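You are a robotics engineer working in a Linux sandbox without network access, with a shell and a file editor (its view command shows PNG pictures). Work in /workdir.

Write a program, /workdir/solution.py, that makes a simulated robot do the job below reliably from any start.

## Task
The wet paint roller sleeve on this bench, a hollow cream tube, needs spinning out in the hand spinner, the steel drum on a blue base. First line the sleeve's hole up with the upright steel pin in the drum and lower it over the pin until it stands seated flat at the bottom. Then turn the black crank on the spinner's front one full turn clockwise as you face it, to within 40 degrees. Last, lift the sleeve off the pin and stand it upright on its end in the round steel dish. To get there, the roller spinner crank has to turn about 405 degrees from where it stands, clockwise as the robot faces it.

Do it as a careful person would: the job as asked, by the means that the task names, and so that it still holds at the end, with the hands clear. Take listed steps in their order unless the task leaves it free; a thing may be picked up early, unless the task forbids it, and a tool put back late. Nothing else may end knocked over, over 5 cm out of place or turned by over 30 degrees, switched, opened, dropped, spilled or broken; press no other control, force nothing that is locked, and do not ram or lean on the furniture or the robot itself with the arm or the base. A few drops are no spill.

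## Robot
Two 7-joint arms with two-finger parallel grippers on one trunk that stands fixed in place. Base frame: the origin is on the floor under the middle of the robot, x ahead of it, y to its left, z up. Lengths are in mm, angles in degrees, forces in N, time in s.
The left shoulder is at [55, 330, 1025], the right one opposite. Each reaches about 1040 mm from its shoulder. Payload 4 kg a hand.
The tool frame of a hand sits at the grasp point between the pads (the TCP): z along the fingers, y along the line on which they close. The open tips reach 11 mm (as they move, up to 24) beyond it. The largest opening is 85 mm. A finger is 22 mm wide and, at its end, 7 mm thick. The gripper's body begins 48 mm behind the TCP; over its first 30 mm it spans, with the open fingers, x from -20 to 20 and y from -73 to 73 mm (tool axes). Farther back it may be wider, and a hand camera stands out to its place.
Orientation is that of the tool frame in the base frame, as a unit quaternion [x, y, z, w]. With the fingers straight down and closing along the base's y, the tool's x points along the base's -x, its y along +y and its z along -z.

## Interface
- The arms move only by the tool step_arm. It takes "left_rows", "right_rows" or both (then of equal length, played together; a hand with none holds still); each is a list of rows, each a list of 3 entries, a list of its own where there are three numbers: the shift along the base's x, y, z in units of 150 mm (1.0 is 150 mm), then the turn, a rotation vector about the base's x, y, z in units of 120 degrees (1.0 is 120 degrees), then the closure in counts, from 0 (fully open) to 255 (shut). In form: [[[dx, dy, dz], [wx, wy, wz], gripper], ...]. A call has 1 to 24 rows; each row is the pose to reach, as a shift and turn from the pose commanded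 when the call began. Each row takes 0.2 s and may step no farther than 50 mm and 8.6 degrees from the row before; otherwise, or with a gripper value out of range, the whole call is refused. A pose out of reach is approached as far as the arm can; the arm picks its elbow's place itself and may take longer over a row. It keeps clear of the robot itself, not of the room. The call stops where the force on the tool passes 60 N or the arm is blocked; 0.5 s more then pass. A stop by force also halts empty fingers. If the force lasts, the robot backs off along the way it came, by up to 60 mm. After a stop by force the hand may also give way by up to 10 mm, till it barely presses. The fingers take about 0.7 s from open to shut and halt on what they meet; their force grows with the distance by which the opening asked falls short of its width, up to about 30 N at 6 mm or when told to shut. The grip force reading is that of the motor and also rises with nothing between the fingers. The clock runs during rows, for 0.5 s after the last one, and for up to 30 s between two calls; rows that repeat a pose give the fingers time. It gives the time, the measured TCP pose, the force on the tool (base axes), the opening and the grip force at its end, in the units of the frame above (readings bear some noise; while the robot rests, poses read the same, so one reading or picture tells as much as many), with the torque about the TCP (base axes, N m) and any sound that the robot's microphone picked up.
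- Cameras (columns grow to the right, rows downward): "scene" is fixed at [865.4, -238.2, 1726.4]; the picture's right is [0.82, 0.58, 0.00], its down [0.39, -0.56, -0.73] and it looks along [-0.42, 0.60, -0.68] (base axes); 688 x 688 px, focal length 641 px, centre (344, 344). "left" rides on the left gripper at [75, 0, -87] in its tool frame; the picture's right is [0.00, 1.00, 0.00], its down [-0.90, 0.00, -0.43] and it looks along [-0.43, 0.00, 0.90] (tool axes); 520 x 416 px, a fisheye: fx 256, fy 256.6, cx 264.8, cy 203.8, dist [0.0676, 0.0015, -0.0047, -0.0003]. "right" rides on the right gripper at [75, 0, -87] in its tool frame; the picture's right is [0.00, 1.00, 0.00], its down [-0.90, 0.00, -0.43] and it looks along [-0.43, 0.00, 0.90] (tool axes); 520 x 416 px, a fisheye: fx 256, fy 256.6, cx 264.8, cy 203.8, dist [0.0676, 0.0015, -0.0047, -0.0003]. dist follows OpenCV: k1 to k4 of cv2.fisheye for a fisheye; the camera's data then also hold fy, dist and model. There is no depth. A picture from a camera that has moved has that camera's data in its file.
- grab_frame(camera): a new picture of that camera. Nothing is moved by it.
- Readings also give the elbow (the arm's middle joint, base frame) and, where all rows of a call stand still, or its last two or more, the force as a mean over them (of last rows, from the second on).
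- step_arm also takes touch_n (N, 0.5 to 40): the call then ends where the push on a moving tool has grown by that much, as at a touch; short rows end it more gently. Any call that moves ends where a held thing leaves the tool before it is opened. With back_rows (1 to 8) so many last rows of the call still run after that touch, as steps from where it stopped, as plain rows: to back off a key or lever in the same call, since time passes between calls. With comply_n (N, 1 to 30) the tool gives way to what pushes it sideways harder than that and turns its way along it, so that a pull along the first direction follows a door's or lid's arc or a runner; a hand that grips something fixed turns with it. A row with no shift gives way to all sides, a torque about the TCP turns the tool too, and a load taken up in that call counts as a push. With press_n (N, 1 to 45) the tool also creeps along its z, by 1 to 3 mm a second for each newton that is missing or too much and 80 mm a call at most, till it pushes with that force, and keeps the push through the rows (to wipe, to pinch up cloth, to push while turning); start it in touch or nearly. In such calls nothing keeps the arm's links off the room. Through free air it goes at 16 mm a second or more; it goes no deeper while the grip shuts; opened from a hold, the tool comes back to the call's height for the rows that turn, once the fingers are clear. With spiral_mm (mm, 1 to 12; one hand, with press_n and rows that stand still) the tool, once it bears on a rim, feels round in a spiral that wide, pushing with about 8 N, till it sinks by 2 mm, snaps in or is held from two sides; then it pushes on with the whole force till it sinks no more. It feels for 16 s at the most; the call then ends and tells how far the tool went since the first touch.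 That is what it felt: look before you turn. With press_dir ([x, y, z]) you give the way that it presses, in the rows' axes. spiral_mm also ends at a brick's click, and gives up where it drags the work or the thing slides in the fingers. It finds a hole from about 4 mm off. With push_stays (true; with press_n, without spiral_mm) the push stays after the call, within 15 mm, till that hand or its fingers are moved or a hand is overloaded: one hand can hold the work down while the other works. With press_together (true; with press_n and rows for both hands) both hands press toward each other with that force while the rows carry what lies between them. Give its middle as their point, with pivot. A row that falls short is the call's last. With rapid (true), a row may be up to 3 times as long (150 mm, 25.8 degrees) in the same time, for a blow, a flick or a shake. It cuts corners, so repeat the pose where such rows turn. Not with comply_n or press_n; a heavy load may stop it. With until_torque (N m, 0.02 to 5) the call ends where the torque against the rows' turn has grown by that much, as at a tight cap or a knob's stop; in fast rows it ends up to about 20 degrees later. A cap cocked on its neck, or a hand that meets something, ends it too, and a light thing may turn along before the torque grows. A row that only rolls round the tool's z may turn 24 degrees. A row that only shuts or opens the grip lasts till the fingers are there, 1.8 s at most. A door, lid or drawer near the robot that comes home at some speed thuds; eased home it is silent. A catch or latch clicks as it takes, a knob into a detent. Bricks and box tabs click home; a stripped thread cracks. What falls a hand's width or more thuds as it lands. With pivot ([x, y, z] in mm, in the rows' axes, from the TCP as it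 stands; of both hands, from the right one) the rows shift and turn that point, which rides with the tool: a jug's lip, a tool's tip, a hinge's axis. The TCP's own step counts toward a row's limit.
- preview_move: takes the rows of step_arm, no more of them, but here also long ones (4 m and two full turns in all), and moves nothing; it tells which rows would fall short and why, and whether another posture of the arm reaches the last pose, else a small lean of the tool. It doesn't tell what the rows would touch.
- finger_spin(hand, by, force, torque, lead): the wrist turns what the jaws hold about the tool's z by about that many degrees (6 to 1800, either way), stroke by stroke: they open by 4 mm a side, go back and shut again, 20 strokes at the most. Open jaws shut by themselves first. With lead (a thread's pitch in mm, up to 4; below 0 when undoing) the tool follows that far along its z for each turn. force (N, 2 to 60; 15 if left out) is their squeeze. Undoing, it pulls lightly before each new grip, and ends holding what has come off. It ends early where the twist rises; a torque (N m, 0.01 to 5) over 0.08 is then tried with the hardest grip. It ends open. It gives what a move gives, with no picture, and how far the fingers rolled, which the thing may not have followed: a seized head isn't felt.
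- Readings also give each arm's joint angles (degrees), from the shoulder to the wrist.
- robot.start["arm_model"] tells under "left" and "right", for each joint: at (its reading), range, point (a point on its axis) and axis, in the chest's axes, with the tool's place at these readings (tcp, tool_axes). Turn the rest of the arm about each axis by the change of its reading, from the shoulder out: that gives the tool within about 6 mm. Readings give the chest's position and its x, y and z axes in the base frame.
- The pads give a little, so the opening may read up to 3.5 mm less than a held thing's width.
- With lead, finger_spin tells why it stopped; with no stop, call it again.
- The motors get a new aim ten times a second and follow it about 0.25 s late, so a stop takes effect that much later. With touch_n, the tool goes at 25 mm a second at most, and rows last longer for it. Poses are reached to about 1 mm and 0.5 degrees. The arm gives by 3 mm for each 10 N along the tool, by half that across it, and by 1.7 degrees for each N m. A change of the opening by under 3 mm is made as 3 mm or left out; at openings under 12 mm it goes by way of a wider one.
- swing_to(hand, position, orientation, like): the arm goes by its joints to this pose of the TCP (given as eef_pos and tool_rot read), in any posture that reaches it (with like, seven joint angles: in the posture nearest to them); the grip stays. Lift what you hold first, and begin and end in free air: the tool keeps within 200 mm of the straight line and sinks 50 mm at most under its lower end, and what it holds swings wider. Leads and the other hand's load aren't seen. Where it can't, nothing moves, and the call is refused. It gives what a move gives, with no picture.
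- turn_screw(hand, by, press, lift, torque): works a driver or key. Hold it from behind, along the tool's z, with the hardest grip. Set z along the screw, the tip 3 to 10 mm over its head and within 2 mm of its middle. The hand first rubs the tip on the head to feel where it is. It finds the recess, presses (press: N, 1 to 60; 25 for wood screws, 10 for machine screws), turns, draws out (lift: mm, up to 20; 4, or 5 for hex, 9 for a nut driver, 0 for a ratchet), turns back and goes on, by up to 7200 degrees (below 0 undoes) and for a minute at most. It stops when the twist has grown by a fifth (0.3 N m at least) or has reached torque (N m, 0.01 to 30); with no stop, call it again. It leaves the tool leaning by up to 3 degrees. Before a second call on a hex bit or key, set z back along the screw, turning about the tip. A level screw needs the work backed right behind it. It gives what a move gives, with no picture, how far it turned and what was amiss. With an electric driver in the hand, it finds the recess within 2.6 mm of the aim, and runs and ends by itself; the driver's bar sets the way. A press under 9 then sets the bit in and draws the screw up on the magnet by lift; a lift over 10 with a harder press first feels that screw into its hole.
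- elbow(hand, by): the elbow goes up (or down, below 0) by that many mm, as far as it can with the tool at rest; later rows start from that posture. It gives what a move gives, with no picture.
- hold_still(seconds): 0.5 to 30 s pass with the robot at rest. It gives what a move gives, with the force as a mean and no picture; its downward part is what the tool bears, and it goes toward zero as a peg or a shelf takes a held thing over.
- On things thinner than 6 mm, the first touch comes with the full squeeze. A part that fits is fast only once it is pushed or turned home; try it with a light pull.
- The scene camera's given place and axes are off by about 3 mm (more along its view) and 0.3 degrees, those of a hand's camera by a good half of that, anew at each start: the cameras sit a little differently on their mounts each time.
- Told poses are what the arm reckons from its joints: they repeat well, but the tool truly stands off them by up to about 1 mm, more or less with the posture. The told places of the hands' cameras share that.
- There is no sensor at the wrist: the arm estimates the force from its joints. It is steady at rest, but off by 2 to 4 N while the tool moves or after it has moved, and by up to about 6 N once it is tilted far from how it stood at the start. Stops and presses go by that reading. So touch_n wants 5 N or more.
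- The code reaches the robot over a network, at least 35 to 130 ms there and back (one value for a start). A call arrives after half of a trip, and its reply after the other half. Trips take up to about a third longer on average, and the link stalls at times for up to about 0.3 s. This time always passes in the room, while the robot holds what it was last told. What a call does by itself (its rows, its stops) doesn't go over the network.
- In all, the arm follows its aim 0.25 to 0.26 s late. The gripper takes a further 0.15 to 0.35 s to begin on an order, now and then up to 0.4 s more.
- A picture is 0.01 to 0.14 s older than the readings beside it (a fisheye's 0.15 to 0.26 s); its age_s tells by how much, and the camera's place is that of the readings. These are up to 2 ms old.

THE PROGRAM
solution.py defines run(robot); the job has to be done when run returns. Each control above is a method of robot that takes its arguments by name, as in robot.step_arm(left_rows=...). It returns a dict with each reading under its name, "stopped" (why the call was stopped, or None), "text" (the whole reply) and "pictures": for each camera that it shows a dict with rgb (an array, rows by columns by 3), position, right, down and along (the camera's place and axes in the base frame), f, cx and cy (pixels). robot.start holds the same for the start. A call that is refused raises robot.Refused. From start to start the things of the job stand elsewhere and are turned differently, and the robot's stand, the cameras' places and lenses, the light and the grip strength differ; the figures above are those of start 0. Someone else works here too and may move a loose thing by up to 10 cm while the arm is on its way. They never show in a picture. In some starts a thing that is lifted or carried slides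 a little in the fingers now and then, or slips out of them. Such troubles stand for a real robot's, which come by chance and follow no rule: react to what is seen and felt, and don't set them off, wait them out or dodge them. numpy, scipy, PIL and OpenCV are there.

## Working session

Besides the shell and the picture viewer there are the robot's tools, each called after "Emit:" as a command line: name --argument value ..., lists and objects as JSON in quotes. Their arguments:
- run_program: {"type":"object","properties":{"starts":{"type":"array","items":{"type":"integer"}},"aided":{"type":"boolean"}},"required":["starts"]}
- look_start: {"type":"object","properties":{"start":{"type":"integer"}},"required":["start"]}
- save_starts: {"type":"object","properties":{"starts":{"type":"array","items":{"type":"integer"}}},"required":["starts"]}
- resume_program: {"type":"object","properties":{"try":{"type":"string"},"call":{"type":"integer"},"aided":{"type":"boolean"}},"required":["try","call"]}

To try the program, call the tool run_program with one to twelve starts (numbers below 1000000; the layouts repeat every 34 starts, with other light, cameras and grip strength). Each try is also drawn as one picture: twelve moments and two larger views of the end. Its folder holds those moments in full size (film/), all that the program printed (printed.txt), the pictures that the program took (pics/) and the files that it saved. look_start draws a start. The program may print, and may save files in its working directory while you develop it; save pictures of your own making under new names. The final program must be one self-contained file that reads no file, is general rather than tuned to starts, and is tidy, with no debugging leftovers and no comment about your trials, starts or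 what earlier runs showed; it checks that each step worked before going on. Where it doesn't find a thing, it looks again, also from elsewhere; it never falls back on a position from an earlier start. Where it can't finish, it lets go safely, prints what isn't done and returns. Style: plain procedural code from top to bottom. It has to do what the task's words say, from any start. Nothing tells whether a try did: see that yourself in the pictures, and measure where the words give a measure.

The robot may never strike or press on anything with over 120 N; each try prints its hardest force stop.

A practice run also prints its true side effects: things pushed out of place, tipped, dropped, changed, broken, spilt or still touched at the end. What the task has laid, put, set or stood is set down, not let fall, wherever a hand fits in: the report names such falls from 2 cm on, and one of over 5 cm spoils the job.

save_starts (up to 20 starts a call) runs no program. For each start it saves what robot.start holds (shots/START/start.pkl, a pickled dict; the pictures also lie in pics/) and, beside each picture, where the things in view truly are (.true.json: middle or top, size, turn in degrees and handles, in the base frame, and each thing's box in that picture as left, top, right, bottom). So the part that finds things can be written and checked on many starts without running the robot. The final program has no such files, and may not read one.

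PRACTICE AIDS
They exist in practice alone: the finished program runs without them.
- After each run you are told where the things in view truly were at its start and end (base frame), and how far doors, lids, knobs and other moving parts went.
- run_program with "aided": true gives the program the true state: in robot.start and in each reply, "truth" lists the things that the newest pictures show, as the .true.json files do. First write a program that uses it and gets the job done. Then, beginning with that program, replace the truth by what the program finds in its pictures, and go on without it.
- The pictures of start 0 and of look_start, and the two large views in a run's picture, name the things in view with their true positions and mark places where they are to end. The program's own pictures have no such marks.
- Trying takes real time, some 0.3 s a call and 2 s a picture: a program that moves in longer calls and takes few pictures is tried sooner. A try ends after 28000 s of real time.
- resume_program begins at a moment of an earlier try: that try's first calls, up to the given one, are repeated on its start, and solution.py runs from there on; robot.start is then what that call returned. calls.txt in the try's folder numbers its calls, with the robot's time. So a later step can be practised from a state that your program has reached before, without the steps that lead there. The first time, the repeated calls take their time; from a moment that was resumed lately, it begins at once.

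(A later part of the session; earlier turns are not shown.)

```bash
cd /workdir/dev; wc -l p1_motion.py p2_vision.py p3_job.py p8_debug.py; cat p3_job.py
```

```text
  408 p1_motion.py
  309 p2_vision.py
  678 p3_job.py
   39 p8_debug.py
 1434 total


# ---------------------------------------------------------------- finding the things

OPEN, SOFT_GRIP, FIRM_GRIP, CRANK_GRIP, NEARLY_SHUT = 30, 131, 156, 201, 212
GRIP_STEP = 10
HOVER, DEPTH = 60.0, 25.0
ROUNDS = 16
# Grips on a fallen sleeve: the fingers' slant to its axis, their distance from its end, and how unwelcome that is.
FALLEN_GRIPS = ((20, 28, 2), (45, 28, 2), (60, 50, 0), (75, 40, 2), (75, 70, 0), (90, 40, 3), (90, 70, 2), (105, 50, 8))
# Ways to nudge it: the hand's turn against the stroke, its tilt, and how unwelcome that is.
NUDGES = ((0, -30, 0), (0, -12, 0), (0, 20, 0), (0, 45, 1), (35, 45, 3), (-35, 45, 3),
          (180, 10, 0), (180, 45, 0), (180, 66, 2), (145, 40, 3), (215, 40, 3), (145, 62, 4), (215, 62, 4))
# Grips on the crank: the hand's turn against the bench, and its tilt.
CRANK_GRIPS = ((0, 41), (0, 30), (0, 20), (180, -10), (180, -15), (180, -22))
CRANK_TRAVEL, OVER_CRANK_Z = 399.0, 1108.0
TURNS = range(-60, 121, 15)
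BENCH_AREA = ([-255, -160], [395, 400])


def look(job, *cameras):
    job['now'].update(job['robot'].hold_still(seconds=0.5))
    pictures = []
    for camera in cameras:
        job['now'].update(job['robot'].grab_frame(camera=camera))
        pictures.append(prepare(job, camera, job['now']['pictures'][camera]))
        dbg_picture(job, camera)
    return pictures


def park(job, hand):
    """Takes a hand from the middle to its own side."""
    side, here = 1 if hand == 'left' else -1, pose_now(job, hand)
    if here[1] * side < 245:
        move(job, hand, [make_pose([min(here[0], 330), here[1] + 60 * side, here[2]], here[3], 0),
                         make_pose([290, 250 * side, here[2]], here[3], 0)])


def find_spinner(job):
    """Roughly where the spinner stands and how the bench is turned."""
    cameras = ('scene',) + HANDS
    pictures = [prepare(job, camera, job['now']['pictures'][camera]) for camera in cameras]
    for aside in HANDS + (None,):
        for picture in pictures:
            xy, drum_score = best_fit(drum_match, [picture], [200, -900], [1100, 900], [6, 6], 12)
            yaw, base_score = best_fit(partial(base_match, xy), pictures, [azimuth(xy) - 90], [azimuth(xy) + 90], [1])
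            if drum_score > 0.3 and base_score > 0.14:
                job['origin'], job['yaw'] = np.r_[xy, 0], yaw[0]
                dbg(job, 'spinner', drum_score, base_score)
                return True
        if aside:
            park(job, aside)
            pictures = look(job, *cameras)
    return False


def survey(job):
    """Finds the spinner, then measures its pin from two sides, which also shows how far the cameras are off."""
    if not find_spinner(job):
        return False
    hand = job['hand'] = 'left' if job['origin'][1] > 0 else 'right'
    park(job, HANDS[hand == 'left'])
    grip(job, OPEN)
    for height in (1225, 1255, 1195):
        spot = job['origin'] + height * UP
        poses = swing(job, [((80 - apart) / 10 + abs(turn - 90) / 60,
                             [(make_pose(spot, job['yaw'] + a, 41), 75, ()) for a in (turn - apart, turn)])
                            for turn in TURNS for apart in (80, 60, 40)])
        pictures, equations, places = [], [], []
        for pose in poses or []:
            move(job, hand, [pose])
            picture, = look(job, hand)
            xy = best_fit(drum_match, [picture], spot[:2] - 30, spot[:2] + 30, [3, 3])[0]
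            xy, score = best_fit(pin_match, [picture], xy - 3, xy + 3, [1.5, 1.5])
            lift, rim_score = best_fit(partial(rim_match, xy), [picture], [-8], [8], [2])
            dbg(job, 'pin', score, rim_score, lift)
            if score > 0.28:
                pictures.append((picture, tool_frame(job, hand)[1]))
                equations.append(np.c_[np.eye(3)[:, :2], -tool_frame(job, hand)[1]])
                places.append(np.r_[xy, lift])
        if len(places) == 2:
            break
    else:
        return False
    fit = np.linalg.lstsq(np.vstack(equations + [0.2 * np.eye(5)[2:]]), np.r_[np.ravel(places), 0, 0, 0], rcond=None)[0]
    job['origin'], job['mount'] = np.r_[fit[:2], 0], fit[2:]
    scene, = look(job, 'scene')
    xy, score = best_fit(drum_match, [scene], fit[:2] - 21, fit[:2] + 21, [3, 3])
    if score > 0.3:
        job['scene_shift'] = job['origin'] - np.r_[xy, 0]
    pictures = [dict(picture, position=picture['position'] + axes @ job['mount']) for picture, axes in pictures]
    job['yaw'] = best_fit(partial(base_match, job['origin']), pictures, [job['yaw'] - 2], [job['yaw'] + 2], [0.5])[0][0]
    job['pictures'] = pictures + [dict(scene, position=scene['position'] + job['scene_shift'])]
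    dbg(job, 'survey', job['mount'], job['scene_shift'], score)
    see_dish(job, job['pictures'])
    return True


def see_dish(job, pictures, least=0.39):
    """Notes where the dish stands, if the pictures show it well enough."""
    def match(picture, places, field):
        return dish_match(picture, to_base(job, at_height(places, 0)), field)

    place, score = best_fit(match, pictures, *BENCH_AREA, [5, 5], 10)
    if score > least:
        job['dish'] = to_base(job, [*place, 0])
    dbg(job, 'dish', place, score)
    return score > least


def see_brush(job, pictures):
    """Notes a box round the yellow scrubbing brush, if the pictures show it."""
    places = np.dstack(np.meshgrid(*[np.arange(a, b + 25, 5.0) for a, b in zip(*BENCH_AREA)], [BENCH_Z + 35]))
    points, yellow, other = to_base(job, places), 0, 0
    for picture in pictures:
        u, v = project(picture, points)
        tint = np.log(sample(np.asarray(picture['rgb'], np.float32), u, v) + 10) @ [-1, 2, -1]
        in_view = sample(picture['range'], u.round(), v.round()) > np.linalg.norm(points - picture['position'], axis=2)
        yellow, other = yellow + (in_view & (tint > 0.45)), other + (in_view & (tint <= 0.45))
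    count, labels, stats, _ = cv2.connectedComponentsWithStats(np.uint8(yellow > other))
    if count > 1 and stats[1:, cv2.CC_STAT_AREA].max() > 60:
        patch = places[labels == 1 + stats[1:, cv2.CC_STAT_AREA].argmax()]
        job['brush'] = np.array([[*patch.min(0)[:2], BENCH_Z, *patch.max(0)[:2], BENCH_Z + 80]])
    dbg(job, 'brush', job['brush'])


def leaning_fit(job, pictures, top):
    """The best fit of a sleeve that has its top at about this place and may lean."""
    return refit_sleeve(job, pictures, top, top - SLEEVE_LEN * UP, [-20, -6, 0, -42, -42], [20, 6, 0, 42, 42], [10, 6, 6, 6, 6])


def fallen_fits(job, pictures):
    """Fits of a sleeve that lies on the bench, leans on something or has fallen into the drum.

    Each is guessed from one picture and then fitted to all of them."""
    match, (low, high), fits = partial(resting_match, job), BENCH_AREA, []
    for index, picture in enumerate(pictures[:2]):
        views = pictures[index:] + pictures[:index]
        lying = best_fit(match, [picture], low + [0, 90], high + [171, 90], [8, 8, 9, 9], 30)[0]
        fits.append(refit_sleeve(job, views, *np.vstack(resting_ends(job, lying[None])),
                                 [-100, 0, 0, 0, 0], [280, 24, 0, 180, 0], [5, 12, 6, 3, 3]))
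        leaning = best_fit(match, [picture], low + [0, 32], high + [348, 60], [8, 8, 12, 14], 30)[0]
        fits.append(refit_sleeve(job, views, *np.vstack(resting_ends(job, leaning[None])),
                                 [-30, -30, 0, -12, 0], [30, 30, 0, 12, 0], [5, 5, 6, 3, 3]))
        top = job['origin'] + (SEAT_Z + SLEEVE_LEN) * UP
        top = best_fit(standing_match, [picture], top - [110, 110, 30], top + [110, 110, 0], [5, 5, 15])[0]
        fits.append(leaning_fit(job, views, top))
    return fits


def see_sleeve(job, pictures):
    """Notes where the sleeve is, if the pictures show it: on the pin, standing on the bench, or fallen."""
    def match(picture, places, field):
        tops = to_base(job, places)
        return standing_match(picture, tops, field) * has_room(job, tops, tops)

    seated, standing = SEAT_Z + SLEEVE_LEN, BENCH_Z + SLEEVE_LEN
    fits = [best_fit(match, pictures, [-6, -6, seated], [6, 6, seated], [3, 3, 3]),
            best_fit(match, pictures, BENCH_AREA[0] + [standing], BENCH_AREA[1] + [standing], [4, 4, 8], 10)]
    fits = [(to_base(job, [top, top - SLEEVE_LEN * UP]), score) for top, score in fits]
    others = [leaning_fit(job, pictures, fits[1][0][0])]
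    if max(score for _, score in fits) < 0.55:
        others += fallen_fits(job, pictures)
    fits += [(ends[np.argsort(-ends[:, 2])], score - 0.04) for ends, score in others]
    ends, score = max(fits, key=lambda fit: fit[1])
    if score > 0.46:
        job['sleeve'] = ends
        see_brush(job, pictures)
    dbg(job, 'sleeve', to_bench(job, ends.mean(0)), np.degrees(np.arccos(min(1, (ends[0] - ends[1])[2] / 180))), [f[1] for f in fits])
    return score > 0.46


def search(job, see):
    """Looks for a thing from where the hand is, then from other places over the bench."""
    pictures = look(job, job['hand'], 'scene')
    for spot in ([-20, 190, 1200], [-170, 150, 1200], [120, 170, 1180], [-20, -90, 1240], [200, -20, 1200]):
        if see(job, pictures):
            return True
        options = [(abs(turn - 15) / 30, [(make_pose(to_base(job, spot), job['yaw'] + turn, 41), 75, ())]) for turn in TURNS]
        swing(job, options)
        pictures = look(job, job['hand'], 'scene') + pictures[:1]
    return see(job, pictures)


def see_top(job, top):
    """From right above: the top of the sleeve that should stand at about this place, or None."""
    job['pictures'] = look(job, job['hand'])
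    step = np.linalg.norm(job['pictures'][0]['position'] - top) / 70
    top, score = best_fit(standing_match, job['pictures'], top - [16, 16, 16], top + [16, 16, 16], [step, step, 3 * step])
    dbg(job, 'top', top, score)
    return top if score > 0.33 else None


def on_pin(job):
    top = to_bench(job, job['sleeve'][0])
    return upright(job) and np.linalg.norm(top[:2]) < 12 and abs(top[2] - SEAT_Z - SLEEVE_LEN) < 8


def upright(job):
    top, foot = job['sleeve']
    return (top - foot)[2] > 0.99 * SLEEVE_LEN


def in_dish(job):
    return upright(job) and np.linalg.norm((job['sleeve'][1] - job['dish'])[:2]) < 38


def clear_height(job):
    """How high the sleeve's foot has to be lifted before it may be carried off."""
    foot = to_bench(job, job['sleeve'][1])
    return PIN_Z + 20 if np.linalg.norm(foot[:2]) < DRUM_R else foot[2] + 80


# ---------------------------------------------------------------- handling the sleeve

def grip(job, closure):
    here = pose_now(job, job['hand'])
    play(job, job['hand'], [here] * 2, closure, origin=here)


def squeeze(job):
    return job['now'][job['hand'] + '_gripper_force']


def grip_is_steady(job):
    """Whether the fingers rest on something, rather than on nothing or on a sleeve that keeps springing back."""
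    forces = []
    for _ in range(3):
        job['now'].update(job['robot'].hold_still(seconds=0.5))
        forces.append(squeeze(job))
    if not (min(forces) > 2 and np.ptp(forces) < 3): dbg(job, 'UNSTEADY', forces)
    return min(forces) > 2 and np.ptp(forces) < 3


def rise(job, z, step=20):
    return move(job, job['hand'], [raised(pose_now(job, job['hand']), z)], step)


def lift_foot(job, z):
    """Takes the held sleeve straight up until its foot is at this height."""
    rise(job, pose_now(job, job['hand'])[2] + z - held_ends(job)[1, 2])


def let_go(job):
    """Opens the fingers and takes the hand straight up, clear of what it held."""
    job['sleeve'], job['held'] = held_ends(job), None
    grip(job, OPEN)
    rise(job, job['sleeve'][:, 2].max() + HOVER)


def note_held(job, ends):
    p, axes = tool_frame(job, job['hand'])
    job['held'] = (ends - p) @ axes


def still_held(job):
    """Checks that the sleeve is in the fingers, and looks how it hangs there now. If it has slipped out, they open."""
    hand = job['hand']
    job['pictures'] = look(job, hand)
    if squeeze(job) < 2:
        grip(job, job['grip'][hand] + GRIP_STEP)
        job['pictures'] = look(job, hand)
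    if squeeze(job) < 2:
        job['held'] = None
        dbg(job, 'LOST')
        grip(job, OPEN)
        return False
    (top, foot), picture = held_ends(job), job['pictures'][0]
    if (top - foot)[2] > 0.97 * SLEEVE_LEN:
        ends = see_held(job, picture) if unit(picture['position'] - top)[2] > 0.96 else None
        ends = see_held_flanks(job, picture) if ends is None else ends
        if ends is not None:
            note_held(job, ends)
    return True


def close_on_top(job, top):
    """With the fingers beside the standing sleeve's top, centres them on it and shuts them until their grip is steady."""
    hand = job['hand']
    for closure in (SOFT_GRIP, SOFT_GRIP + 1, SOFT_GRIP + 2):
        top, here = see_top(job, top), pose_now(job, hand)
        if top is None or np.linalg.norm((top - here[:3])[:2]) > 15:
            break
        move(job, hand, [make_pose(top - DEPTH * UP, *here[3:])])
        grip(job, closure)
        if grip_is_steady(job):
            job['sleeve'] = np.array([top, top - SLEEVE_LEN * UP])
            note_held(job, job['sleeve'])
            return True
        grip(job, OPEN)
    return False


def pick_up(job):
    """Takes the standing sleeve by its top, so softly that its hole stays as wide as the pin, and lifts it clear."""
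    hand, top, foot_z = job['hand'], job['sleeve'][0], clear_height(job)
    heights = ((top[2] + HOVER, 75, ()), (top[2] - DEPTH, 75, ('sleeve',)), (foot_z + SLEEVE_LEN - DEPTH, 50, ('sleeve',)))
    poses = swing(job, [(abs(tilt - 41) / 5, [(make_pose([*top[:2], z], job['yaw'] + turn, tilt), opening, near)
                                              for z, opening, near in heights])
                        for turn in TURNS for tilt in (41, 35, 48)])
    top = see_top(job, top) if poses else None
    if top is None:
        return False
    pose = make_pose(top - DEPTH * UP, *poses[0][3:])
    if not (move(job, hand, [raised(pose, top[2] + 35)], 15) and move(job, hand, [pose], 10, touch_n=9)
            and close_on_top(job, top)):
        rise(job, poses[0][2])
        return False
    for _ in range(5):
        lift_foot(job, foot_z)
        if not still_held(job):
            return False
        if held_ends(job)[1, 2] > foot_z - 6:
            break
    return True


def standing_pose(job, foot, turn):
    """The pose at which the held sleeve hangs upright with its foot at this point."""
    down = job['held'][1] - job['held'][0]
    pose = make_pose(foot, turn, np.degrees(np.arctan2(-down[0], down[2])))
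    pose[:3] -= tool_axes(pose) @ job['held'][1]
    return pose


def carry(job, places, over_z, down_z):
    """Carries the sleeve until its foot hangs at over_z above one of the places, such that it can go on to down_z."""
    hand = job['hand']
    for attempt in range(6):
        options = [(0, [(standing_pose(job, place + over_z * UP, job['yaw'] + turn), 50, ()),
< truncated lines 336-345 >
...job, places[0], 0)[4] - pose_now(job, hand)[4]) < 6:
            return True
    return False


def lower(job, place, z, force=7):
    """Lowers the sleeve gently onto a floor at the height z, or until it touches; gives its foot's height."""
    hand = job['hand']
    pose = standing_pose(job, place + z * UP, pose_now(job, hand)[3])
    move(job, hand, [raised(pose, min(pose[2], z + SLEEVE_LEN - DEPTH) - 9)], 10, touch_n=force)
    dbg(job, 'lowered', held_ends(job)[1, 2])
    return held_ends(job)[1, 2]


def line_up(job):
    """Brings the far end of the sleeve's hole right over the pin, which the camera sees through it."""
    hand, pin = job['hand'], job['origin']
    for _ in range(3):
        xy, score = best_fit(pin_match, [unmasked(job['pictures'][0])], pin[:2] - 3, pin[:2] + 3, [1.5, 1.5])
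        aim = np.r_[xy, 0] if score > 0.36 else pin
        top, foot = held_ends(job)
        dbg(job, 'lineup', score, (xy - pin[:2]), (foot - aim)[:2], (top - foot)[:2])
        if np.linalg.norm((foot - aim)[:2]) < 1.3 and np.linalg.norm((top - foot)[:2]) < 4:
            break
        if foot[2] < PIN_Z + 8:
            lift_foot(job, PIN_Z + 14)
        move(job, hand, [standing_pose(job, aim + (PIN_Z + 14) * UP, pose_now(job, hand)[3])], 5, 2)
        if not still_held(job):
            return None
    return aim


def seat(job, aim):
    """Takes the sleeve the rest of the way down the pin. Where its squeezed hole binds, the grip is eased."""
    for ease, force in ((0, 15), (GRIP_STEP, 12), (0, 12), (GRIP_STEP, 12)):
        if held_ends(job)[1, 2] < SEAT_Z + 3:
            break
        if ease:
            grip(job, job['grip'][job['hand']] - ease)
        lower(job, aim, SEAT_Z, force)
    return held_ends(job)[1, 2] < SEAT_Z + 15


def slide_onto_pin(job):
    """Lowers the sleeve over the pin and lets go once it is seated. If it catches, it is lifted and lined up anew."""
    for _ in range(6):
        aim = line_up(job)
        if aim is None:
            return False
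        if lower(job, aim, SEAT_Z) < PIN_Z - 20 and seat(job, aim):
            let_go(job)
            return True
        grip(job, max(SOFT_GRIP, job['grip'][job['hand']]))
        lift_foot(job, PIN_Z + 16)
        if not still_held(job):
            return False
    return False


def lower_into_dish(job):
    """Carries the sleeve over the dish, looks whether that is still there, and lets go once the sleeve is on its floor."""
    grip(job, FIRM_GRIP)
    see_dish(job, job['pictures'] + look(job, 'scene'))
    for _ in range(5):
        dish = job['dish']
        if not carry(job, [dish], DISH_Z + 40, DISH_FLOOR_Z):
            return False
        see_dish(job, job['pictures'] + look(job, 'scene'))
        if np.linalg.norm(job['dish'] - dish) > 8:
            continue
        lower(job, dish, DISH_FLOOR_Z)
        if not still_held(job):
            return False
        if abs(held_ends(job)[1, 2] - DISH_FLOOR_Z) < 11:
            let_go(job)
            return True
        lift_foot(job, DISH_Z + 60)
    return False


def confirm_standing(job):
    top = see_top(job, job['sleeve'][0])
    if top is not None:
        job['sleeve'] = np.array([top, top - SLEEVE_LEN * UP])
    return top is not None


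def free_spots(job):
    """Places between the spinner and the paint shaker where the sleeve can be stood."""
    spots = np.array([[u, 225, BENCH_Z] for u in range(160, -121, -70)], float)
    places = to_base(job, spots[box_distances(spots, np.vstack([MACHINES, job['brush']])) > 70]) * [1, 1, 0]
    return [place for place in places if job['dish'] is None or np.linalg.norm(place - job['dish']) > DISH_R + 45][:3]


def set_aside(job):
    """Stands the held sleeve on a free spot of the bench, or else puts it on what is below, and lets go of it."""
    hand, places = job['hand'], free_spots(job)
    if places and carry(job, places, BENCH_Z + 45, BENCH_Z):
        place = min(places, key=lambda place: np.linalg.norm(place - held_ends(job)[0]))
        move(job, hand, [standing_pose(job, place + (BENCH_Z + 25) * UP, pose_now(job, hand)[3])], 10, 3)
        if lower(job, place, BENCH_Z) > BENCH_Z + 12:
            lower(job, place, BENCH_Z, 10)
    elif job['held'] is not None:
        move(job, hand, [raised(pose_now(job, hand), BENCH_Z + 24)], 20, touch_n=9)
    if job['held'] is not None:
        let_go(job)


def standing_cost(job, slant, depth):
    """How awkward it is to stand the sleeve on a free spot with this grip."""
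    hand, other = job['hand'], other_arm(job, job['hand'])
    poses = [make_pose(place + (BENCH_Z + SLEEVE_LEN - depth) * UP, job['yaw'] + turn, slant)
             for place in free_spots(job) for turn in range(-180, 180, 15)]
    return min((crowding(clearance(job, arm, 75, other, ('sleeve',))) + strain(job, hand, q)
                for pose in poses for q, arm in postures(job, hand, pose, 0)), default=np.inf)


def resting_cost(job, ends):
    """How bad a place is for gripping the lying sleeve: cramped, far off, or tried in vain before."""
    balls, middle = np.c_[to_bench(job, np.linspace(*ends, 5)), [SLEEVE_R] * 5], ends.mean(0)
    gaps = [60, box_gap(balls, np.vstack([MACHINES, job['brush']])),
            (balls[:, :2] - BENCH_AREA[0]).min(), BENCH_AREA[1][0] - balls[:, 0].max()]
    if job['dish'] is not None:
        gaps.append(tube_gap(balls, *to_bench(job, [job['dish'], job['dish'] + DISH_Z * UP]), DISH_R))
    far = np.linalg.norm(middle - arm_now(job, job['hand'])[0][1])
    tried = sum(max(0, 10 - np.linalg.norm(middle - place) / 4) for place in job['ungrippable'])
    return (60 - min(gaps)) / 4 + max(0, -min(gaps)) / 2 + max(0, far - 650) / 10 + tried


def nudge_options(job):
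    """The ways to put the fingertips on the fallen sleeve and stroke across it."""
    a, b = ends = job['sleeve']
    strokes = list(product(azimuth(a - b) + np.array([-90, 90]), (30, 70)))
    costs = np.array([resting_cost(job, ends + length * heading(way)) for way, length in strokes])
    options = []
    for (way, length), cost in zip(strokes, costs - costs.min()):
        for share, behind, (turn, tilt, extra) in product((0.5, 0.15, 0.85), (24, 12, 0), NUDGES):
            point = a + share * (b - a) - behind * heading(way) + np.sqrt(27 ** 2 - behind ** 2) * UP
            touch = make_pose(point, way + turn, tilt)
            touch[:3] -= tool_axes(touch) @ [-11 * np.sign(tilt), 0, 21]
            legs = [(raised(touch, max(touch[2], a[2]) + 60), 15, ()), (touch, 15, ('sleeve',)),
                    (touch + make_pose((behind + length) * heading(way)), 15, ('sleeve',))]
            options.append((cost + extra + (24 - behind) / 3 + 8 * abs(share - 0.5) + share * (a - b)[2] / 10, legs))
    return options


def nudge(job):
    """Rolls or tips the fallen sleeve away from a place where it can't be gripped."""
    hand = job['hand']
    job['ungrippable'].append(job['sleeve'].mean(0))
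    grip(job, NEARLY_SHUT)
    poses = swing(job, nudge_options(job))
    if poses:
        above, touch, end = poses
        move(job, hand, [raised(touch, touch[2] - 6)], 10, touch_n=6)
        dbg(job, 'rolling', pose_now(job, hand) - touch, end - touch, np.array(job['now'][hand + '_wrist_force']))
        move(job, hand, [raised(end, pose_now(job, hand)[2] - 1)], 10, touch_n=18)
        rise(job, above[2] + 60)
    grip(job, OPEN)


def skew(ends, pose):
    """The sine of the angle by which the sleeve is out of line with the pads."""
    return abs(unit(ends[0] - ends[1]) @ tool_axes(pose)[:, 1])


def lowest_grip(roll):
    """The least height of a grip at which the lower finger stays off the bench."""
    return BENCH_Z + SLEEVE_R + abs(roll) / 4


def fallen_options(job):
    """The ways to reach for the fallen sleeve, grip it and lift it."""
    lift, options = clear_height(job) - job['sleeve'][1, 2] + 25, []
    for (slant, depth, extra), sign in product(FALLEN_GRIPS, (1, -1)):
        extra += standing_cost(job, sign * slant, depth) + 2 * (1 - sign)
        for ends, turn, roll in product((job['sleeve'], job['sleeve'][::-1]), range(0, 360, 12), (0, -20, 20)):
            axis = unit(ends[0] - ends[1])
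            pose = make_pose(ends[0] - depth * axis, azimuth(axis) + turn, 0, roll)
            out, _, down = axis @ tool_axes(pose)
            pose[2], pose[4] = max(pose[2], lowest_grip(roll)), sign * slant - np.degrees(np.arctan2(out, -down))
            askew = skew(ends, pose)
            if abs(pose[4]) < 72 and axis[2] > -0.3 and askew < 0.42:
                before = make_pose(pose[:3] - 85 * tool_axes(pose)[:, 2], *pose[3:])
                legs = [(before, 75, ()), (pose, 72 + 30 * askew, ('sleeve',)), (raised(pose, pose[2] + lift), 45, ('sleeve',))]
                options.append((extra + 20 * askew + 60 * askew ** 2 + abs(roll) / 5, legs))
    return options


def stand_up(job):
    """Takes the fallen sleeve with a firm grip and stands it on the bench, or nudges it to where that may be done."""
    hand = job['hand']
    poses = swing(job, fallen_options(job))
    if poses is None:
        nudge(job)
        return
    before, pose, lifted = poses
    ends = job['sleeve'][np.argsort(np.linalg.norm(job['sleeve'] - pose[:3], axis=1))]
    seen, score = refit_sleeve(job, look(job, hand, 'scene'), *ends, [-12, -12, -9, -6, -4], [12, 12, 9, 6, 4], [4, 6, 3, 3, 2])
    share = np.linalg.norm(ends[0] - pose[:3]) / SLEEVE_LEN
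    dbg(job, 'refit', score, seen - ends, share * 180, skew(ends, pose))
    if score < 0.42:
        return
    shift = make_pose([1 - share, share] @ (seen - ends))
    shift[2] = max(shift[2], lowest_grip(pose[5]) - pose[2])
    grip(job, OPEN * (1 - skew(ends, pose) / 0.42))
    move(job, hand, [(before + pose) / 2 + shift, pose + shift], 10, touch_n=12)
    if np.linalg.norm((pose + shift - pose_now(job, hand))[:3]) > 8:
        move(job, hand, [before], 15)
        grip(job, OPEN)
        return
    grip(job, FIRM_GRIP)
    note_held(job, seen)
    job['held'][:, 1] = 0
    job['held'] *= SLEEVE_LEN / np.linalg.norm(job['held'][0] - job['held'][1])
    rise(job, lifted[2], 15)
    if still_held(job):
        set_aside(job)


def take(job):
    """Picks the sleeve up, ready to be set down on its end. One that can't be taken so is stood on a free spot first."""
    if upright(job):
        return pick_up(job)
    stand_up(job)
    return False


# ---------------------------------------------------------------- handling the crank

def crank_pose(job, angle, turn, tilt):
    """The pose that holds the crank's handle: above its middle on the upper way, where the fingers could slide off."""
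    above = np.interp((angle + 5) % 360, [0, 73, 180, 253], [11, -3, -3, 11])
    return make_pose(crank_point(job, angle, -188) + above * UP, turn, tilt)


def reach_over_crank(job):
    """Takes the hand above the crank, in a posture from which it can go all the way round."""
    options = []
    for turn, tilt in CRANK_GRIPS:
        circle = [crank_pose(job, angle, job['yaw'] + turn, tilt) for angle in range(0, 361, 30)]
        above = [raised(pose, OVER_CRANK_Z) for pose in circle[::6]]
        options.append((0, [(pose, 75, ()) for pose in above] + [(pose, 22, ('crank',)) for pose in circle]))
    poses = swing(job, options)
    if poses:
        job['crank_grip'] = poses[0][3:]
    return poses is not None


def see_crank(job, pictures):
    """Notes the crank's angle, within half a turn of the last known one, if the pictures show it."""
    angle, score = best_fit(partial(crank_match, job), pictures, [job['crank'] - 180], [job['crank'] + 180], [2])
    if score > 0.3:
        job['crank'] = angle[0]
    dbg(job, 'crank', angle, score)
    return score > 0.3


def find_crank(job):
    """Looks at the crank from above its two sides, or else from farther off, and ends above it."""
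    hand, pictures = job['hand'], []
    for side in (0, 180):
        move(job, hand, [raised(crank_pose(job, side, *job['crank_grip']), OVER_CRANK_Z)])
        pictures += look(job, hand, 'scene')
    return see_crank(job, pictures) or (search(job, see_crank) and reach_over_crank(job))


def wind(job, goal):
    """Grips the handle from above and leads it round to the goal, or until it is stopped or lost; then lets go."""
    hand, pose = job['hand'], crank_pose(job, job['crank'], *job['crank_grip'])
    if move(job, hand, [raised(pose, OVER_CRANK_Z), pose], 20):
        grip(job, CRANK_GRIP)
        while abs(goal - job['crank']) > 1 and squeeze(job) > 2:
            angles = job['crank'] + np.linspace(0, np.clip(goal - job['crank'], -135, 135), 16)
            path = [crank_pose(job, angle, *job['crank_grip']) for angle in angles]
            if play(job, hand, path[1:], origin=path[0]):
                break
            job['crank'] = angles[-1]
            dbg(job, 'cranking', angles[-1])
        grip(job, OPEN)
    rise(job, OVER_CRANK_Z)


# ---------------------------------------------------------------- the steps of the job

def put_on_pin(job):
    """Goes on until the sleeve has been lowered over the pin and is seen to stand on its seat."""
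    known, set_down = see_sleeve(job, job['pictures']), False
    for _ in range(ROUNDS):
        if not (known or search(job, see_sleeve)):
            return False
        if set_down and on_pin(job):
            return True
        set_down = take(job) and carry(job, [job['origin']], PIN_Z + 20, SEAT_Z) and slide_onto_pin(job)
        known = set_down and confirm_standing(job)
        if job['held'] is not None:
            set_aside(job)
    return False


def turn_crank(job):
    """Turns the crank, looks how far it has gone, and turns on or back until that is right."""
    if not (reach_over_crank(job) and find_crank(job)):
        return False
    goal = job['crank'] + CRANK_TRAVEL
    for _ in range(ROUNDS):
        wind(job, goal)
        if not find_crank(job):
            return False
        if abs(job['crank'] - goal) < 20:
            return True
    return False


def put_in_dish(job):
    """Goes on until the sleeve has been set down and is seen to stand in the dish."""
    known, set_down = True, False
    for _ in range(ROUNDS):
        if not ((known or search(job, see_sleeve)) and search(job, see_dish)):
            return False
        if set_down and in_dish(job):
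            rise(job, job['sleeve'][0, 2] + 150)
            return True
        set_down = take(job) and lower_into_dish(job)
        known = set_down and confirm_standing(job)
        if job['held'] is not None:
            set_aside(job)
    return False


def run(robot):
    job = new_job(robot)
    steps = [(survey, 'finding the spinner'), (put_on_pin, 'seating the sleeve on the pin'),
             (turn_crank, 'turning the crank'), (put_in_dish, 'standing the sleeve in the dish')]
    for index, (step, _) in enumerate(steps):
        if not step(job):
            print('Not done: ' + ', '.join(name for _, name in steps[index:]) + '.')
            return
    print('Done.')
```

```bash
cd /workdir/dev; cat p1_motion.py; sed -n 330,350p p3_job.py
```

```text
from functools import partial
from itertools import product

import cv2
import numpy as np
from scipy.ndimage import maximum_filter
from scipy.spatial.transform import Rotation

BENCH_Z = 880.0
SLEEVE_R, HOLE_R, SLEEVE_LEN = 29.5, 19.7, 180.0
DRUM_R, DRUM_Z = 95.0, 1110.0
PIN_Z, SEAT_Z = 1128.0, 1002.0
CRANK_Z, CRANK_R = 975.0, 60.0
DISH_R, DISH_Z, DISH_FLOOR_Z = 75.0, 920.0, 894.0
UP = np.array([0.0, 0.0, 1.0])
HANDS = ('left', 'right')
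OUTLINES = [[(-150, -130, 886), (150, -130, 886), (150, 130, 886), (-150, 130, 886), (-150, -130, 886)],
            [(-280, 900, 880), (-280, 350, 880), (-280, -187, 880), (400, -187, 880)]]
MACHINES = np.array([
    [-110, -110, 880, 110, 110, 972],       # spinner's housing
    [-112, 327, 880, 232, 870, 1295],       # paint shaker
    [-265, 425, 880, -155, 665, 1005],      # paint cans
], float)
FURNITURE = np.array([
    *MACHINES,
    [-280, -190, 600, 420, 2000, 880],      # bench
    [-150, -130, 880, 150, 130, 890],       # spinner's plate
    [-145, -18, 957, -110, 18, 993],        # crank's hub
    [-140, 345, 1050, -110, 430, 1190],     # shaker's dial and buttons
    [-170, 465, 1050, -110, 495, 1210],     # its door handle
    [5, 540, 1290, 115, 650, 1400],         # its clamp screw
    [148, -157, 1558, 420, 2000, 2000],     # shelf
    [410, -2000, 0, 600, 2000, 2500],       # wall
    [350, 230, 1060, 420, 350, 1180],       # socket
    [-200, -1000, 0, 420, -290, 930],       # sink
], float)
CRANK_SWEEP = np.array([[-210, -72, 903, -110, 72, 1047]], float)


def unit(v):
    return v / np.linalg.norm(v, axis=-1, keepdims=True)


def wrap(deg):
    return (deg + 180.0) % 360.0 - 180.0


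def heading(deg):
    return np.array([np.cos(np.radians(deg)), np.sin(np.radians(deg)), 0.0])


def azimuth(v):
    return np.degrees(np.arctan2(v[1], v[0]))


def bench_axes(yaw):
    return np.array([heading(yaw), heading(yaw + 90), UP]).T


def to_base(job, p):
    return np.asarray(p, float) @ bench_axes(job['yaw']).T + job['origin']


def to_bench(job, p):
    return (np.asarray(p, float) - job['origin']) @ bench_axes(job['yaw'])


def make_pose(p, turn=0, tilt=0, roll=0):
    """A pose of the hand: the fingers lean by tilt from straight down toward the heading turn, and sideways by roll."""
    return np.array([p[0], p[1], p[2], turn, tilt, roll], float)


def raised(pose, z):
    return make_pose([pose[0], pose[1], z], *pose[3:])


def tool_axes(pose):
    out, side = heading(pose[3]), heading(pose[3] - 90)
    (sin_tilt, sin_roll), (cos_tilt, cos_roll) = np.sin(np.radians(pose[4:])), np.cos(np.radians(pose[4:]))
    up = cos_roll * UP - sin_roll * side
    return np.array([cos_tilt * out + sin_tilt * up, cos_roll * side + sin_roll * UP, sin_tilt * out - cos_tilt * up]).T


def tool_frame(job, hand):
    now = job['now']
    return np.array(now[hand + '_eef_pos']), Rotation.from_quat(now[hand + '_tool_rot']).as_matrix()


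def pose_now(job, hand):
    p, axes = tool_frame(job, hand)
    turn = azimuth(axes[:, 1]) + 90
    out = heading(turn) @ axes
    return make_pose(p, turn, *np.degrees([np.arctan2(out[2], out[0]), np.arcsin(axes[2, 1])]))


def forward(job, hand, q):
    model = job['arms'][hand]
    rot, shift = np.eye(3), job['chest'].copy()
    points, axes = np.zeros((7, 3)), np.zeros((7, 3))
    for i in range(7):
        axis, point = model['axis'][i], model['point'][i]
        points[i], axes[i] = rot @ point + shift, rot @ axis
        rot = rot @ cv2.Rodrigues(axis * np.radians(q[i] - model['at'][i]))[0]
        shift = points[i] - rot @ point
    return points, axes, rot @ model['tcp'] + shift, rot @ model['tool_axes'].T


def reach(job, hand, q, pose):
    limits = job['arms'][hand]['range']
    want = tool_axes(pose)
    for _ in range(6):
        points, axes, tcp, rot = forward(job, hand, q)
        error = np.r_[pose[:3] - tcp, 300 * cv2.Rodrigues(want @ rot.T)[0].ravel()]
        if np.abs(error).max() < 1.5:
            return q, (points, axes, tcp, rot)
        jac = np.vstack([np.cross(axes, tcp - points).T, 300 * axes.T])
        free = np.clip(np.minimum(q - limits[:, 0], limits[:, 1] - q) / 10, 0.02, 1)
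        step = jac.T @ np.linalg.solve(jac @ jac.T + 25 * np.eye(6), error)
        free[step * (q - limits.mean(1)) < 0] = 1
        step = free * (jac.T @ np.linalg.solve(jac * free @ jac.T + 25 * np.eye(6), error))
        q = np.clip(q + np.degrees(step) / max(1, np.abs(step).max() / 0.3), limits[:, 0] - 0.6, limits[:, 1] + 0.6)
    return None, None


def arm_balls(arm, opening):
    points, axes, tcp, rot = arm
    half = opening / 2
    tip = 21 - 10 * (opening / 85) ** 2
    balls = [(0, 0, z, 46) for z in (-150, -190, -230, -270)]
    balls += [(0, 0, -110, 40), (0, 0, -80, 32), (81, 0, -97, 22), (56, 0, -118, 15), (-48, 0, -106, 28)]
    for s in (-1, 1):
        balls += [(55, 25 * s, -158, 28), (0, s * (half + 2), tip - 8, 12), (0, s * (half + 6), tip - 28, 14),
                  (0, s * (half + 13), tip - 53, 20), (0, s * (46 + half / 4), -74, 20)]
    balls = np.array(balls, float)
    balls[:, :3] = balls[:, :3] @ rot.T + tcp
    shoulder, elbow, wrist = points[1], points[3], points[5]
    links = np.vstack([wrist + 28 * axes[5], wrist - 28 * axes[5], np.linspace(wrist, elbow, 7)[1:-1],
                       elbow + 30 * axes[3], elbow - 30 * axes[3], np.linspace(elbow, shoulder, 8)[1:]])
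    return np.vstack([balls, np.c_[links, [44] * 2 + [46] * 5 + [52] * 9]])


def box_distances(points, boxes):
    """For each point, its distance from the nearest box; below zero inside of one."""
    d = np.maximum(boxes[:, :3] - points[..., None, :], points[..., None, :] - boxes[:, 3:])
    return (np.linalg.norm(np.maximum(d, 0), axis=-1) + np.minimum(d.max(-1), 0)).min(-1)


def box_gap(balls, boxes):
    return (box_distances(balls[:, :3], boxes) - balls[:, 3]).min()


def tube_gap(balls, a, b, radius):
    """Least distance of the balls from the cylinder from a to b."""
    a, b = np.asarray(a, float), np.asarray(b, float)
    d, axis = balls[:, :3] - (a + b) / 2, unit(b - a)
    along = d @ axis
    side = np.linalg.norm(d - along[:, None] * axis, axis=1) - radius
    over = np.abs(along) - np.linalg.norm(b - a) / 2
    return (np.hypot(np.maximum(side, 0), np.maximum(over, 0)) + np.minimum(np.maximum(side, over), 0) - balls[:, 3]).min()


def joints(job, hand):
    return np.array(job['now'][hand + '_joint angles'], float)


def arm_now(job, hand):
    return forward(job, hand, joints(job, hand))[:2] + tool_frame(job, hand)


def other_arm(job, hand):
    return arm_balls(arm_now(job, HANDS[hand == 'left']), 85)


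def held_ends(job):
    """Top and foot of the sleeve in the hand, in the base frame."""
    p, axes = tool_frame(job, job['hand'])
    return job['held'] @ axes.T + p


def clearance(job, arm, opening, other, near):
    """Least gap between the arm, with what it holds, and everything that isn't named in near."""
    balls = arm_balls(arm, opening)
    local = np.c_[to_bench(job, balls[:, :3]), balls[:, 3]]
    local[-14:, 3] += 10
    shoulder = arm[0][1]
    boxes = np.vstack([FURNITURE, job['brush']])
    gaps = [box_gap(local, boxes), tube_gap(local, BENCH_Z * UP, DRUM_Z * UP, DRUM_R + 2),
            tube_gap(balls[:-14], shoulder - 600 * UP, shoulder + 50 * UP, 70),
            tube_gap(balls, [60, 0, 0], [60, 0, 3000], 50),
            (np.linalg.norm(balls[:, None, :3] - other[:, :3], axis=2) - balls[:, 3:] - other[:, 3]).min() - 30]
    if job['dish'] is not None:
        gaps.append(tube_gap(balls, job['dish'], job['dish'] + DISH_Z * UP, DISH_R))
    if 'crank' not in near:
        gaps.append(box_gap(local, CRANK_SWEEP))
    if 'sleeve' not in near and job['held'] is not None:
        load = np.c_[to_bench(job, np.linspace(*job['held'], 9)[1:-1] @ arm[3].T + arm[2]), [SLEEVE_R + 3] * 7]
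        gaps += [box_gap(load, boxes) + 12, box_gap(load, CRANK_SWEEP),
                 tube_gap(load, BENCH_Z * UP, PIN_Z * UP, DRUM_R + 12) + 18]
    elif 'sleeve' not in near and job['sleeve'] is not None:
        gaps.append(tube_gap(balls, *job['sleeve'], SLEEVE_R))
    return min(gaps)


def crowding(gap):
    return max(0, 35 - gap) ** 2 / 150 + max(0, 8 - gap) * 3


def strain(job, hand, q):
    limits = job['arms'][hand]['range']
    slack = min((q - limits[:, 0] - [0, 0, 0, 12, 0, 0, 0]).min(), (limits[:, 1] - q).min())
    return max(0, 15 - slack) ** 2 / 100 + max(0, abs(q[1]) - 70) ** 2 / 10


def between(a, b, step_mm, step_deg):
    turn = np.linalg.norm((b - a)[3:]) * (1 + max(abs(a[5]), abs(b[5])) / 120)
    n = int(np.ceil(max(np.linalg.norm(b[:3] - a[:3]) / step_mm, turn / step_deg, 1)))
    return np.linspace(a, b, n + 1)[1:]


def rehearse(job, hand, q, last, legs, other, bound):
    cost, least = 0.0, np.inf
    for pose, opening, near in legs:
        worst = 0.0
        for step in between(last, pose, 35, 12):
            q_next, arm = reach(job, hand, q, step)
            if q_next is None:
                return np.inf, -np.inf
            gap = clearance(job, arm, opening, other, near)
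            cost += np.abs(q_next - q).max() / 150
            worst = max(worst, crowding(gap) + strain(job, hand, q_next))
            q, least = q_next, min(least, gap)
            if cost + worst > bound:
                return np.inf, -np.inf
        cost, last = cost + worst, pose
    return cost, least


def zyz(rot):
    first = np.degrees([np.arctan2(rot[1, 2], rot[0, 2]), np.arccos(np.clip(rot[2, 2], -1, 1)),
                        np.arctan2(rot[2, 1], -rot[2, 0])])
    return first, wrap(first * [1, -1, 1] + [180, 0, 180])


def postures(job, hand, pose, swivel):
    points, axes, tcp, rot = forward(job, hand, np.zeros(7))
    upper, fore, last = np.diff([points[1, 2], points[3, 2], points[5, 2], tcp[2]])
    want = tool_axes(pose)
    span = pose[:3] - last * want[:, 2] - points[1]
    far = np.linalg.norm(span)
    if not upper - fore < far < upper + fore:
        return []
    side = unit(np.cross(UP, span))
    hinge = np.cos(np.radians(swivel)) * side + np.sin(np.radians(swivel)) * np.cross(span / far, side)
    rise = np.arccos((upper ** 2 + far ** 2 - fore ** 2) / (2 * upper * far))
    bend = np.arccos((far ** 2 - upper ** 2 - fore ** 2) / (2 * upper * fore))
    along = cv2.Rodrigues(-rise * hinge)[0] @ span / far
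    frame = np.array([np.cross(hinge, along), hinge, along]).T
    shoulder = min(zyz(frame), key=lambda a: abs(a[2]) + 0.5 * abs(a[0]))
    limits = job['arms'][hand]['range']
    found = []
    for wrist in zyz((cv2.Rodrigues(bend * hinge)[0] @ frame).T @ want @ rot.T):
        q = np.r_[shoulder, np.degrees(bend), wrist] * np.sign(axes.sum(1))
        if (q > limits[:, 0]).all() and (q < limits[:, 1]).all():
            found.append(reach(job, hand, q, pose))
    return [(q, arm) for q, arm in found if q is not None]


def swing_cost(job, hand, stops, opening, other, bound):
    cost, worst, least = 0.0, 0.0, np.inf
    for a, b in zip(stops, stops[1:]):
        cost += 0.3 + np.abs(b - a).max() / 150
        ends = np.array([forward(job, hand, q)[2] for q in (a, b)])
        for share in np.linspace(0, 1, int(np.abs((b - a) * [1, 1, 1, 1, 0.5, 0.5, 0.2]).max() / 2.5) + 3)[1:]:
            arm = forward(job, hand, a + (b - a) * share)
            gap = clearance(job, arm, opening, other, ())
            worst, least = max(worst, crowding(gap - 80 * share * (1 - share))), min(least, gap)
            stray = np.linalg.norm(arm[2] - ends[0] - share * (ends[1] - ends[0]))
            if cost + worst > bound or stray > 170 or arm[2][2] < ends[:, 2].min() - 35:
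                return np.inf, -np.inf
    return cost + worst, least


def plan_swing(job, hand, options, attempt):
    other, q_now = other_arm(job, hand), joints(job, hand)
    firsts = []
    for extra, legs in options:
        for swivel in (0, -20, 20, -40, 40, -60, 60):
            for q, arm in postures(job, hand, legs[0][0], swivel):
                gap = clearance(job, arm, legs[0][1], other, legs[0][2])
                cost = extra + (swivel / 50) ** 2 + crowding(gap) + strain(job, hand, q) + np.abs(q - q_now).max() / 150
                firsts.append((cost, gap, q, legs))
    goals, bound = [], 80.0
    for cost, gap, q, legs in sorted(firsts, key=lambda f: f[0]):
        if cost < bound:
            more, least = rehearse(job, hand, q, legs[0][0], legs[1:], other, bound - cost)
            if min(gap, least) > 0:
                goals.append((cost + more, q, legs, min(gap, least)))
                bound = min(bound, cost + more + 2)
    goals = sorted(goals, key=lambda g: g[0])[:8]
    rng = job['random']
    best, best_cost, best_gap = None, 200.0, -np.inf
    for trial in range(len(goals) if attempt else 0, 400 if goals else 0):
        if trial >= len(goals) and (best_gap > 24 or (best_gap > 8 and trial > 100)):
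            break
        cost, q, legs, dbg = goals[trial % len(goals)]
        stops = [q_now, q]
        if trial >= len(goals):
            via = q_now + (q - q_now) * np.clip(rng.uniform() + rng.normal(0, 0.2, 7), 0, 1) + rng.normal([0, -10, 0, 0, 0, 0, 0], 12)
            stops.insert(1, np.clip(via, *(job['arms'][hand]['range'] + [8, -8]).T))
        more, least = swing_cost(job, hand, stops, legs[0][1], other, best_cost - cost)
        if least > 0:
            best, best_cost, best_gap = (stops[1:], [leg[0] for leg in legs]), cost + more, least
            job['dbg'] = (round(best_cost, 1), round(dbg), round(least), len(stops) - 1)
    return best


def plan_carry(job, hand, options):
    other, here, rng = other_arm(job, hand), pose_now(job, hand), job['random']
    routes = []
    for extra, legs in options:
        turn = wrap(legs[0][0][3] - here[3])
        for way in [turn] + ([turn - 360 * np.sign(turn)] if abs(turn) > 90 else []):
            shift = make_pose([0, 0, 0], here[3] + way - legs[0][0][3])
            routes.append((extra, [(pose + shift, opening, near) for pose, opening, near in legs]))
    routes.sort(key=lambda route: route[0] + abs(route[1][0][0][3] - here[3]) / 100)
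    best, best_cost, best_gap = None, 80.0, -np.inf
    for trial in range(2 * len(routes) + 400):
        if trial >= 2 * len(routes) and (best_gap > 15 or (best_gap > 4 and trial > 2 * len(routes) + 60)):
            break
        extra, legs = routes[trial % len(routes)]
        goal = legs[0][0]
        if trial >= 2 * len(routes):
            via = here + (goal - here) * rng.uniform(0, 1, 3)[[0, 0, 0, 1, 2, 2]] + rng.normal(0, [50, 50, 0, 15, 0, 0])
            via[2] += rng.uniform(0, 1) ** 0.4 * (max(here[2], goal[2]) + 30 - via[2])
            legs = [(via,) + legs[0][1:]] + legs
        elif trial < len(routes):
            via = raised(here if here[2] < goal[2] else goal, max(here[2], goal[2]))
            legs = [(via,) + legs[0][1:]] + legs
        cost, least = rehearse(job, hand, joints(job, hand), here, legs, other, best_cost - extra)
        if least > 0:
            best, best_cost, best_gap = [leg[0] for leg in legs], cost + extra, least
            job['dbg'] = (round(best_cost, 1), round(least), trial)
    return best


def swing(job, options):
    """Swings the empty hand to the first pose of the best option and gives that option's poses, or None."""
    hand = job['hand']
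    for attempt in range(4):
        plan = plan_swing(job, hand, options, attempt)
        dbg(job, 'swing', plan and (job['dbg'], wrap(plan[1][0][3] - job['yaw']), plan[1][0][4]))
        if plan is None:
            return None
        stops, poses = plan
        for q in stops:
            p, axes = (poses[0][:3], tool_axes(poses[0])) if q is stops[-1] else forward(job, hand, q)[2:]
            try:
                job['now'].update(job['robot'].swing_to(hand=hand, position=p.tolist(), like=q.tolist(),
                                                        orientation=Rotation.from_matrix(axes).as_quat().tolist()))
            except job['robot'].Refused as e:
                dbg(job, 'REFUSED', str(e))
                break
            if job['now']['stopped']:
                dbg(job, 'STOPPED swing', job['now']['stopped'])
                break
        else:
            return poses
    return None


def play(job, hand, poses, grip=None, origin=None, **options):
    if grip is not None:
        job['grip'][hand] = grip
    p, axes = tool_frame(job, hand) if origin is None else (origin[:3], tool_axes(origin))
    rows = [[((pose[:3] - p) / 150).tolist(),
             (Rotation.from_matrix(tool_axes(pose) @ axes.T).as_rotvec(degrees=True) / 120).tolist(),
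             int(job['grip'][hand])] for pose in poses]
    try:
        reply = job['robot'].step_arm(**{hand + '_rows': rows}, **options)
    except job['robot'].Refused as refusal:
        dbg(job, 'REFUSED', str(refusal))
        return str(refusal)
    job['now'].update(reply)
    if reply['stopped']: dbg(job, 'stop', reply['stopped'][11:60])
    return reply['stopped']


def move(job, hand, targets, step_mm=40.0, step_deg=8.0, **options):
    """Moves the hand on straight lines through the targets, and tells whether it has arrived."""
    poses, last = [], pose_now(job, hand)
    last[3] = targets[0][3] + wrap(last[3] - targets[0][3]) if options.pop('short', True) else last[3]
    for target in targets:
        poses += list(between(last, target, step_mm, step_deg))
        last = target
    for part in np.array_split(np.array(poses), int(np.ceil(len(poses) / 24))):
        stopped = play(job, hand, part, **options)
        p, axes = tool_frame(job, hand)
        if stopped or np.linalg.norm(p - part[-1, :3]) > 8 or np.abs(axes - tool_axes(part[-1])).max() > 0.035:
            if not stopped: dbg(job, 'SHORT', p - part[-1, :3], np.abs(axes - tool_axes(part[-1])).max(), joints(job, hand))
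            return False
    return True


def new_job(robot):
    start = robot.start
    return {'robot': robot, 'now': dict(start), 'chest': np.array(start['chest position']),
            'arms': {h: {k: np.array(v, float) for k, v in start['arm_model'][h].items()} for h in ('left', 'right')},
            'grip': {'left': 0, 'right': 0}, 'held': None, 'sleeve': None, 'dish': None, 'scene_shift': np.zeros(3), 'origin': None, 'hand': None, 'mount': np.zeros(3), 'brush': np.zeros((0, 6)), 'crank': 0.0, 'ungrippable': [], 'random': np.random.default_rng(0)}
        options = [(0, [(standing_pose(job, place + over_z * UP, job['yaw'] + turn), 50, ()),
                        (standing_pose(job, place + down_z * UP, job['yaw'] + turn), 75, ('sleeve',))])
                   for place in places for turn in range(-180, 180, 15)]
        poses = plan_carry(job, hand, options) if attempt < 4 else None
        dbg(job, 'carry', poses and (job['dbg'], wrap(poses[-1][3] - job['yaw']), poses[-1][4]))
        arrived = move(job, hand, poses[:-1], 30, 6, short=False) if poses else swing(job, options) is not None
        if not poses and not arrived:
            rise(job, min(pose_now(job, hand)[2] + 50, 1330))
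        if not still_held(job):
            return False
        if arrived and abs(standing_pose(job, places[0], 0)[4] - pose_now(job, hand)[4]) < 6:
            return True
    return False


def lower(job, place, z, force=7):
    """Lowers the sleeve gently onto a floor at the height z, or until it touches; gives its foot's height."""
    hand = job['hand']
    pose = standing_pose(job, place + z * UP, pose_now(job, hand)[3])
    move(job, hand, [raised(pose, min(pose[2], z + SLEEVE_LEN - DEPTH) - 9)], 10, touch_n=force)
    dbg(job, 'lowered', held_ends(job)[1, 2])
```

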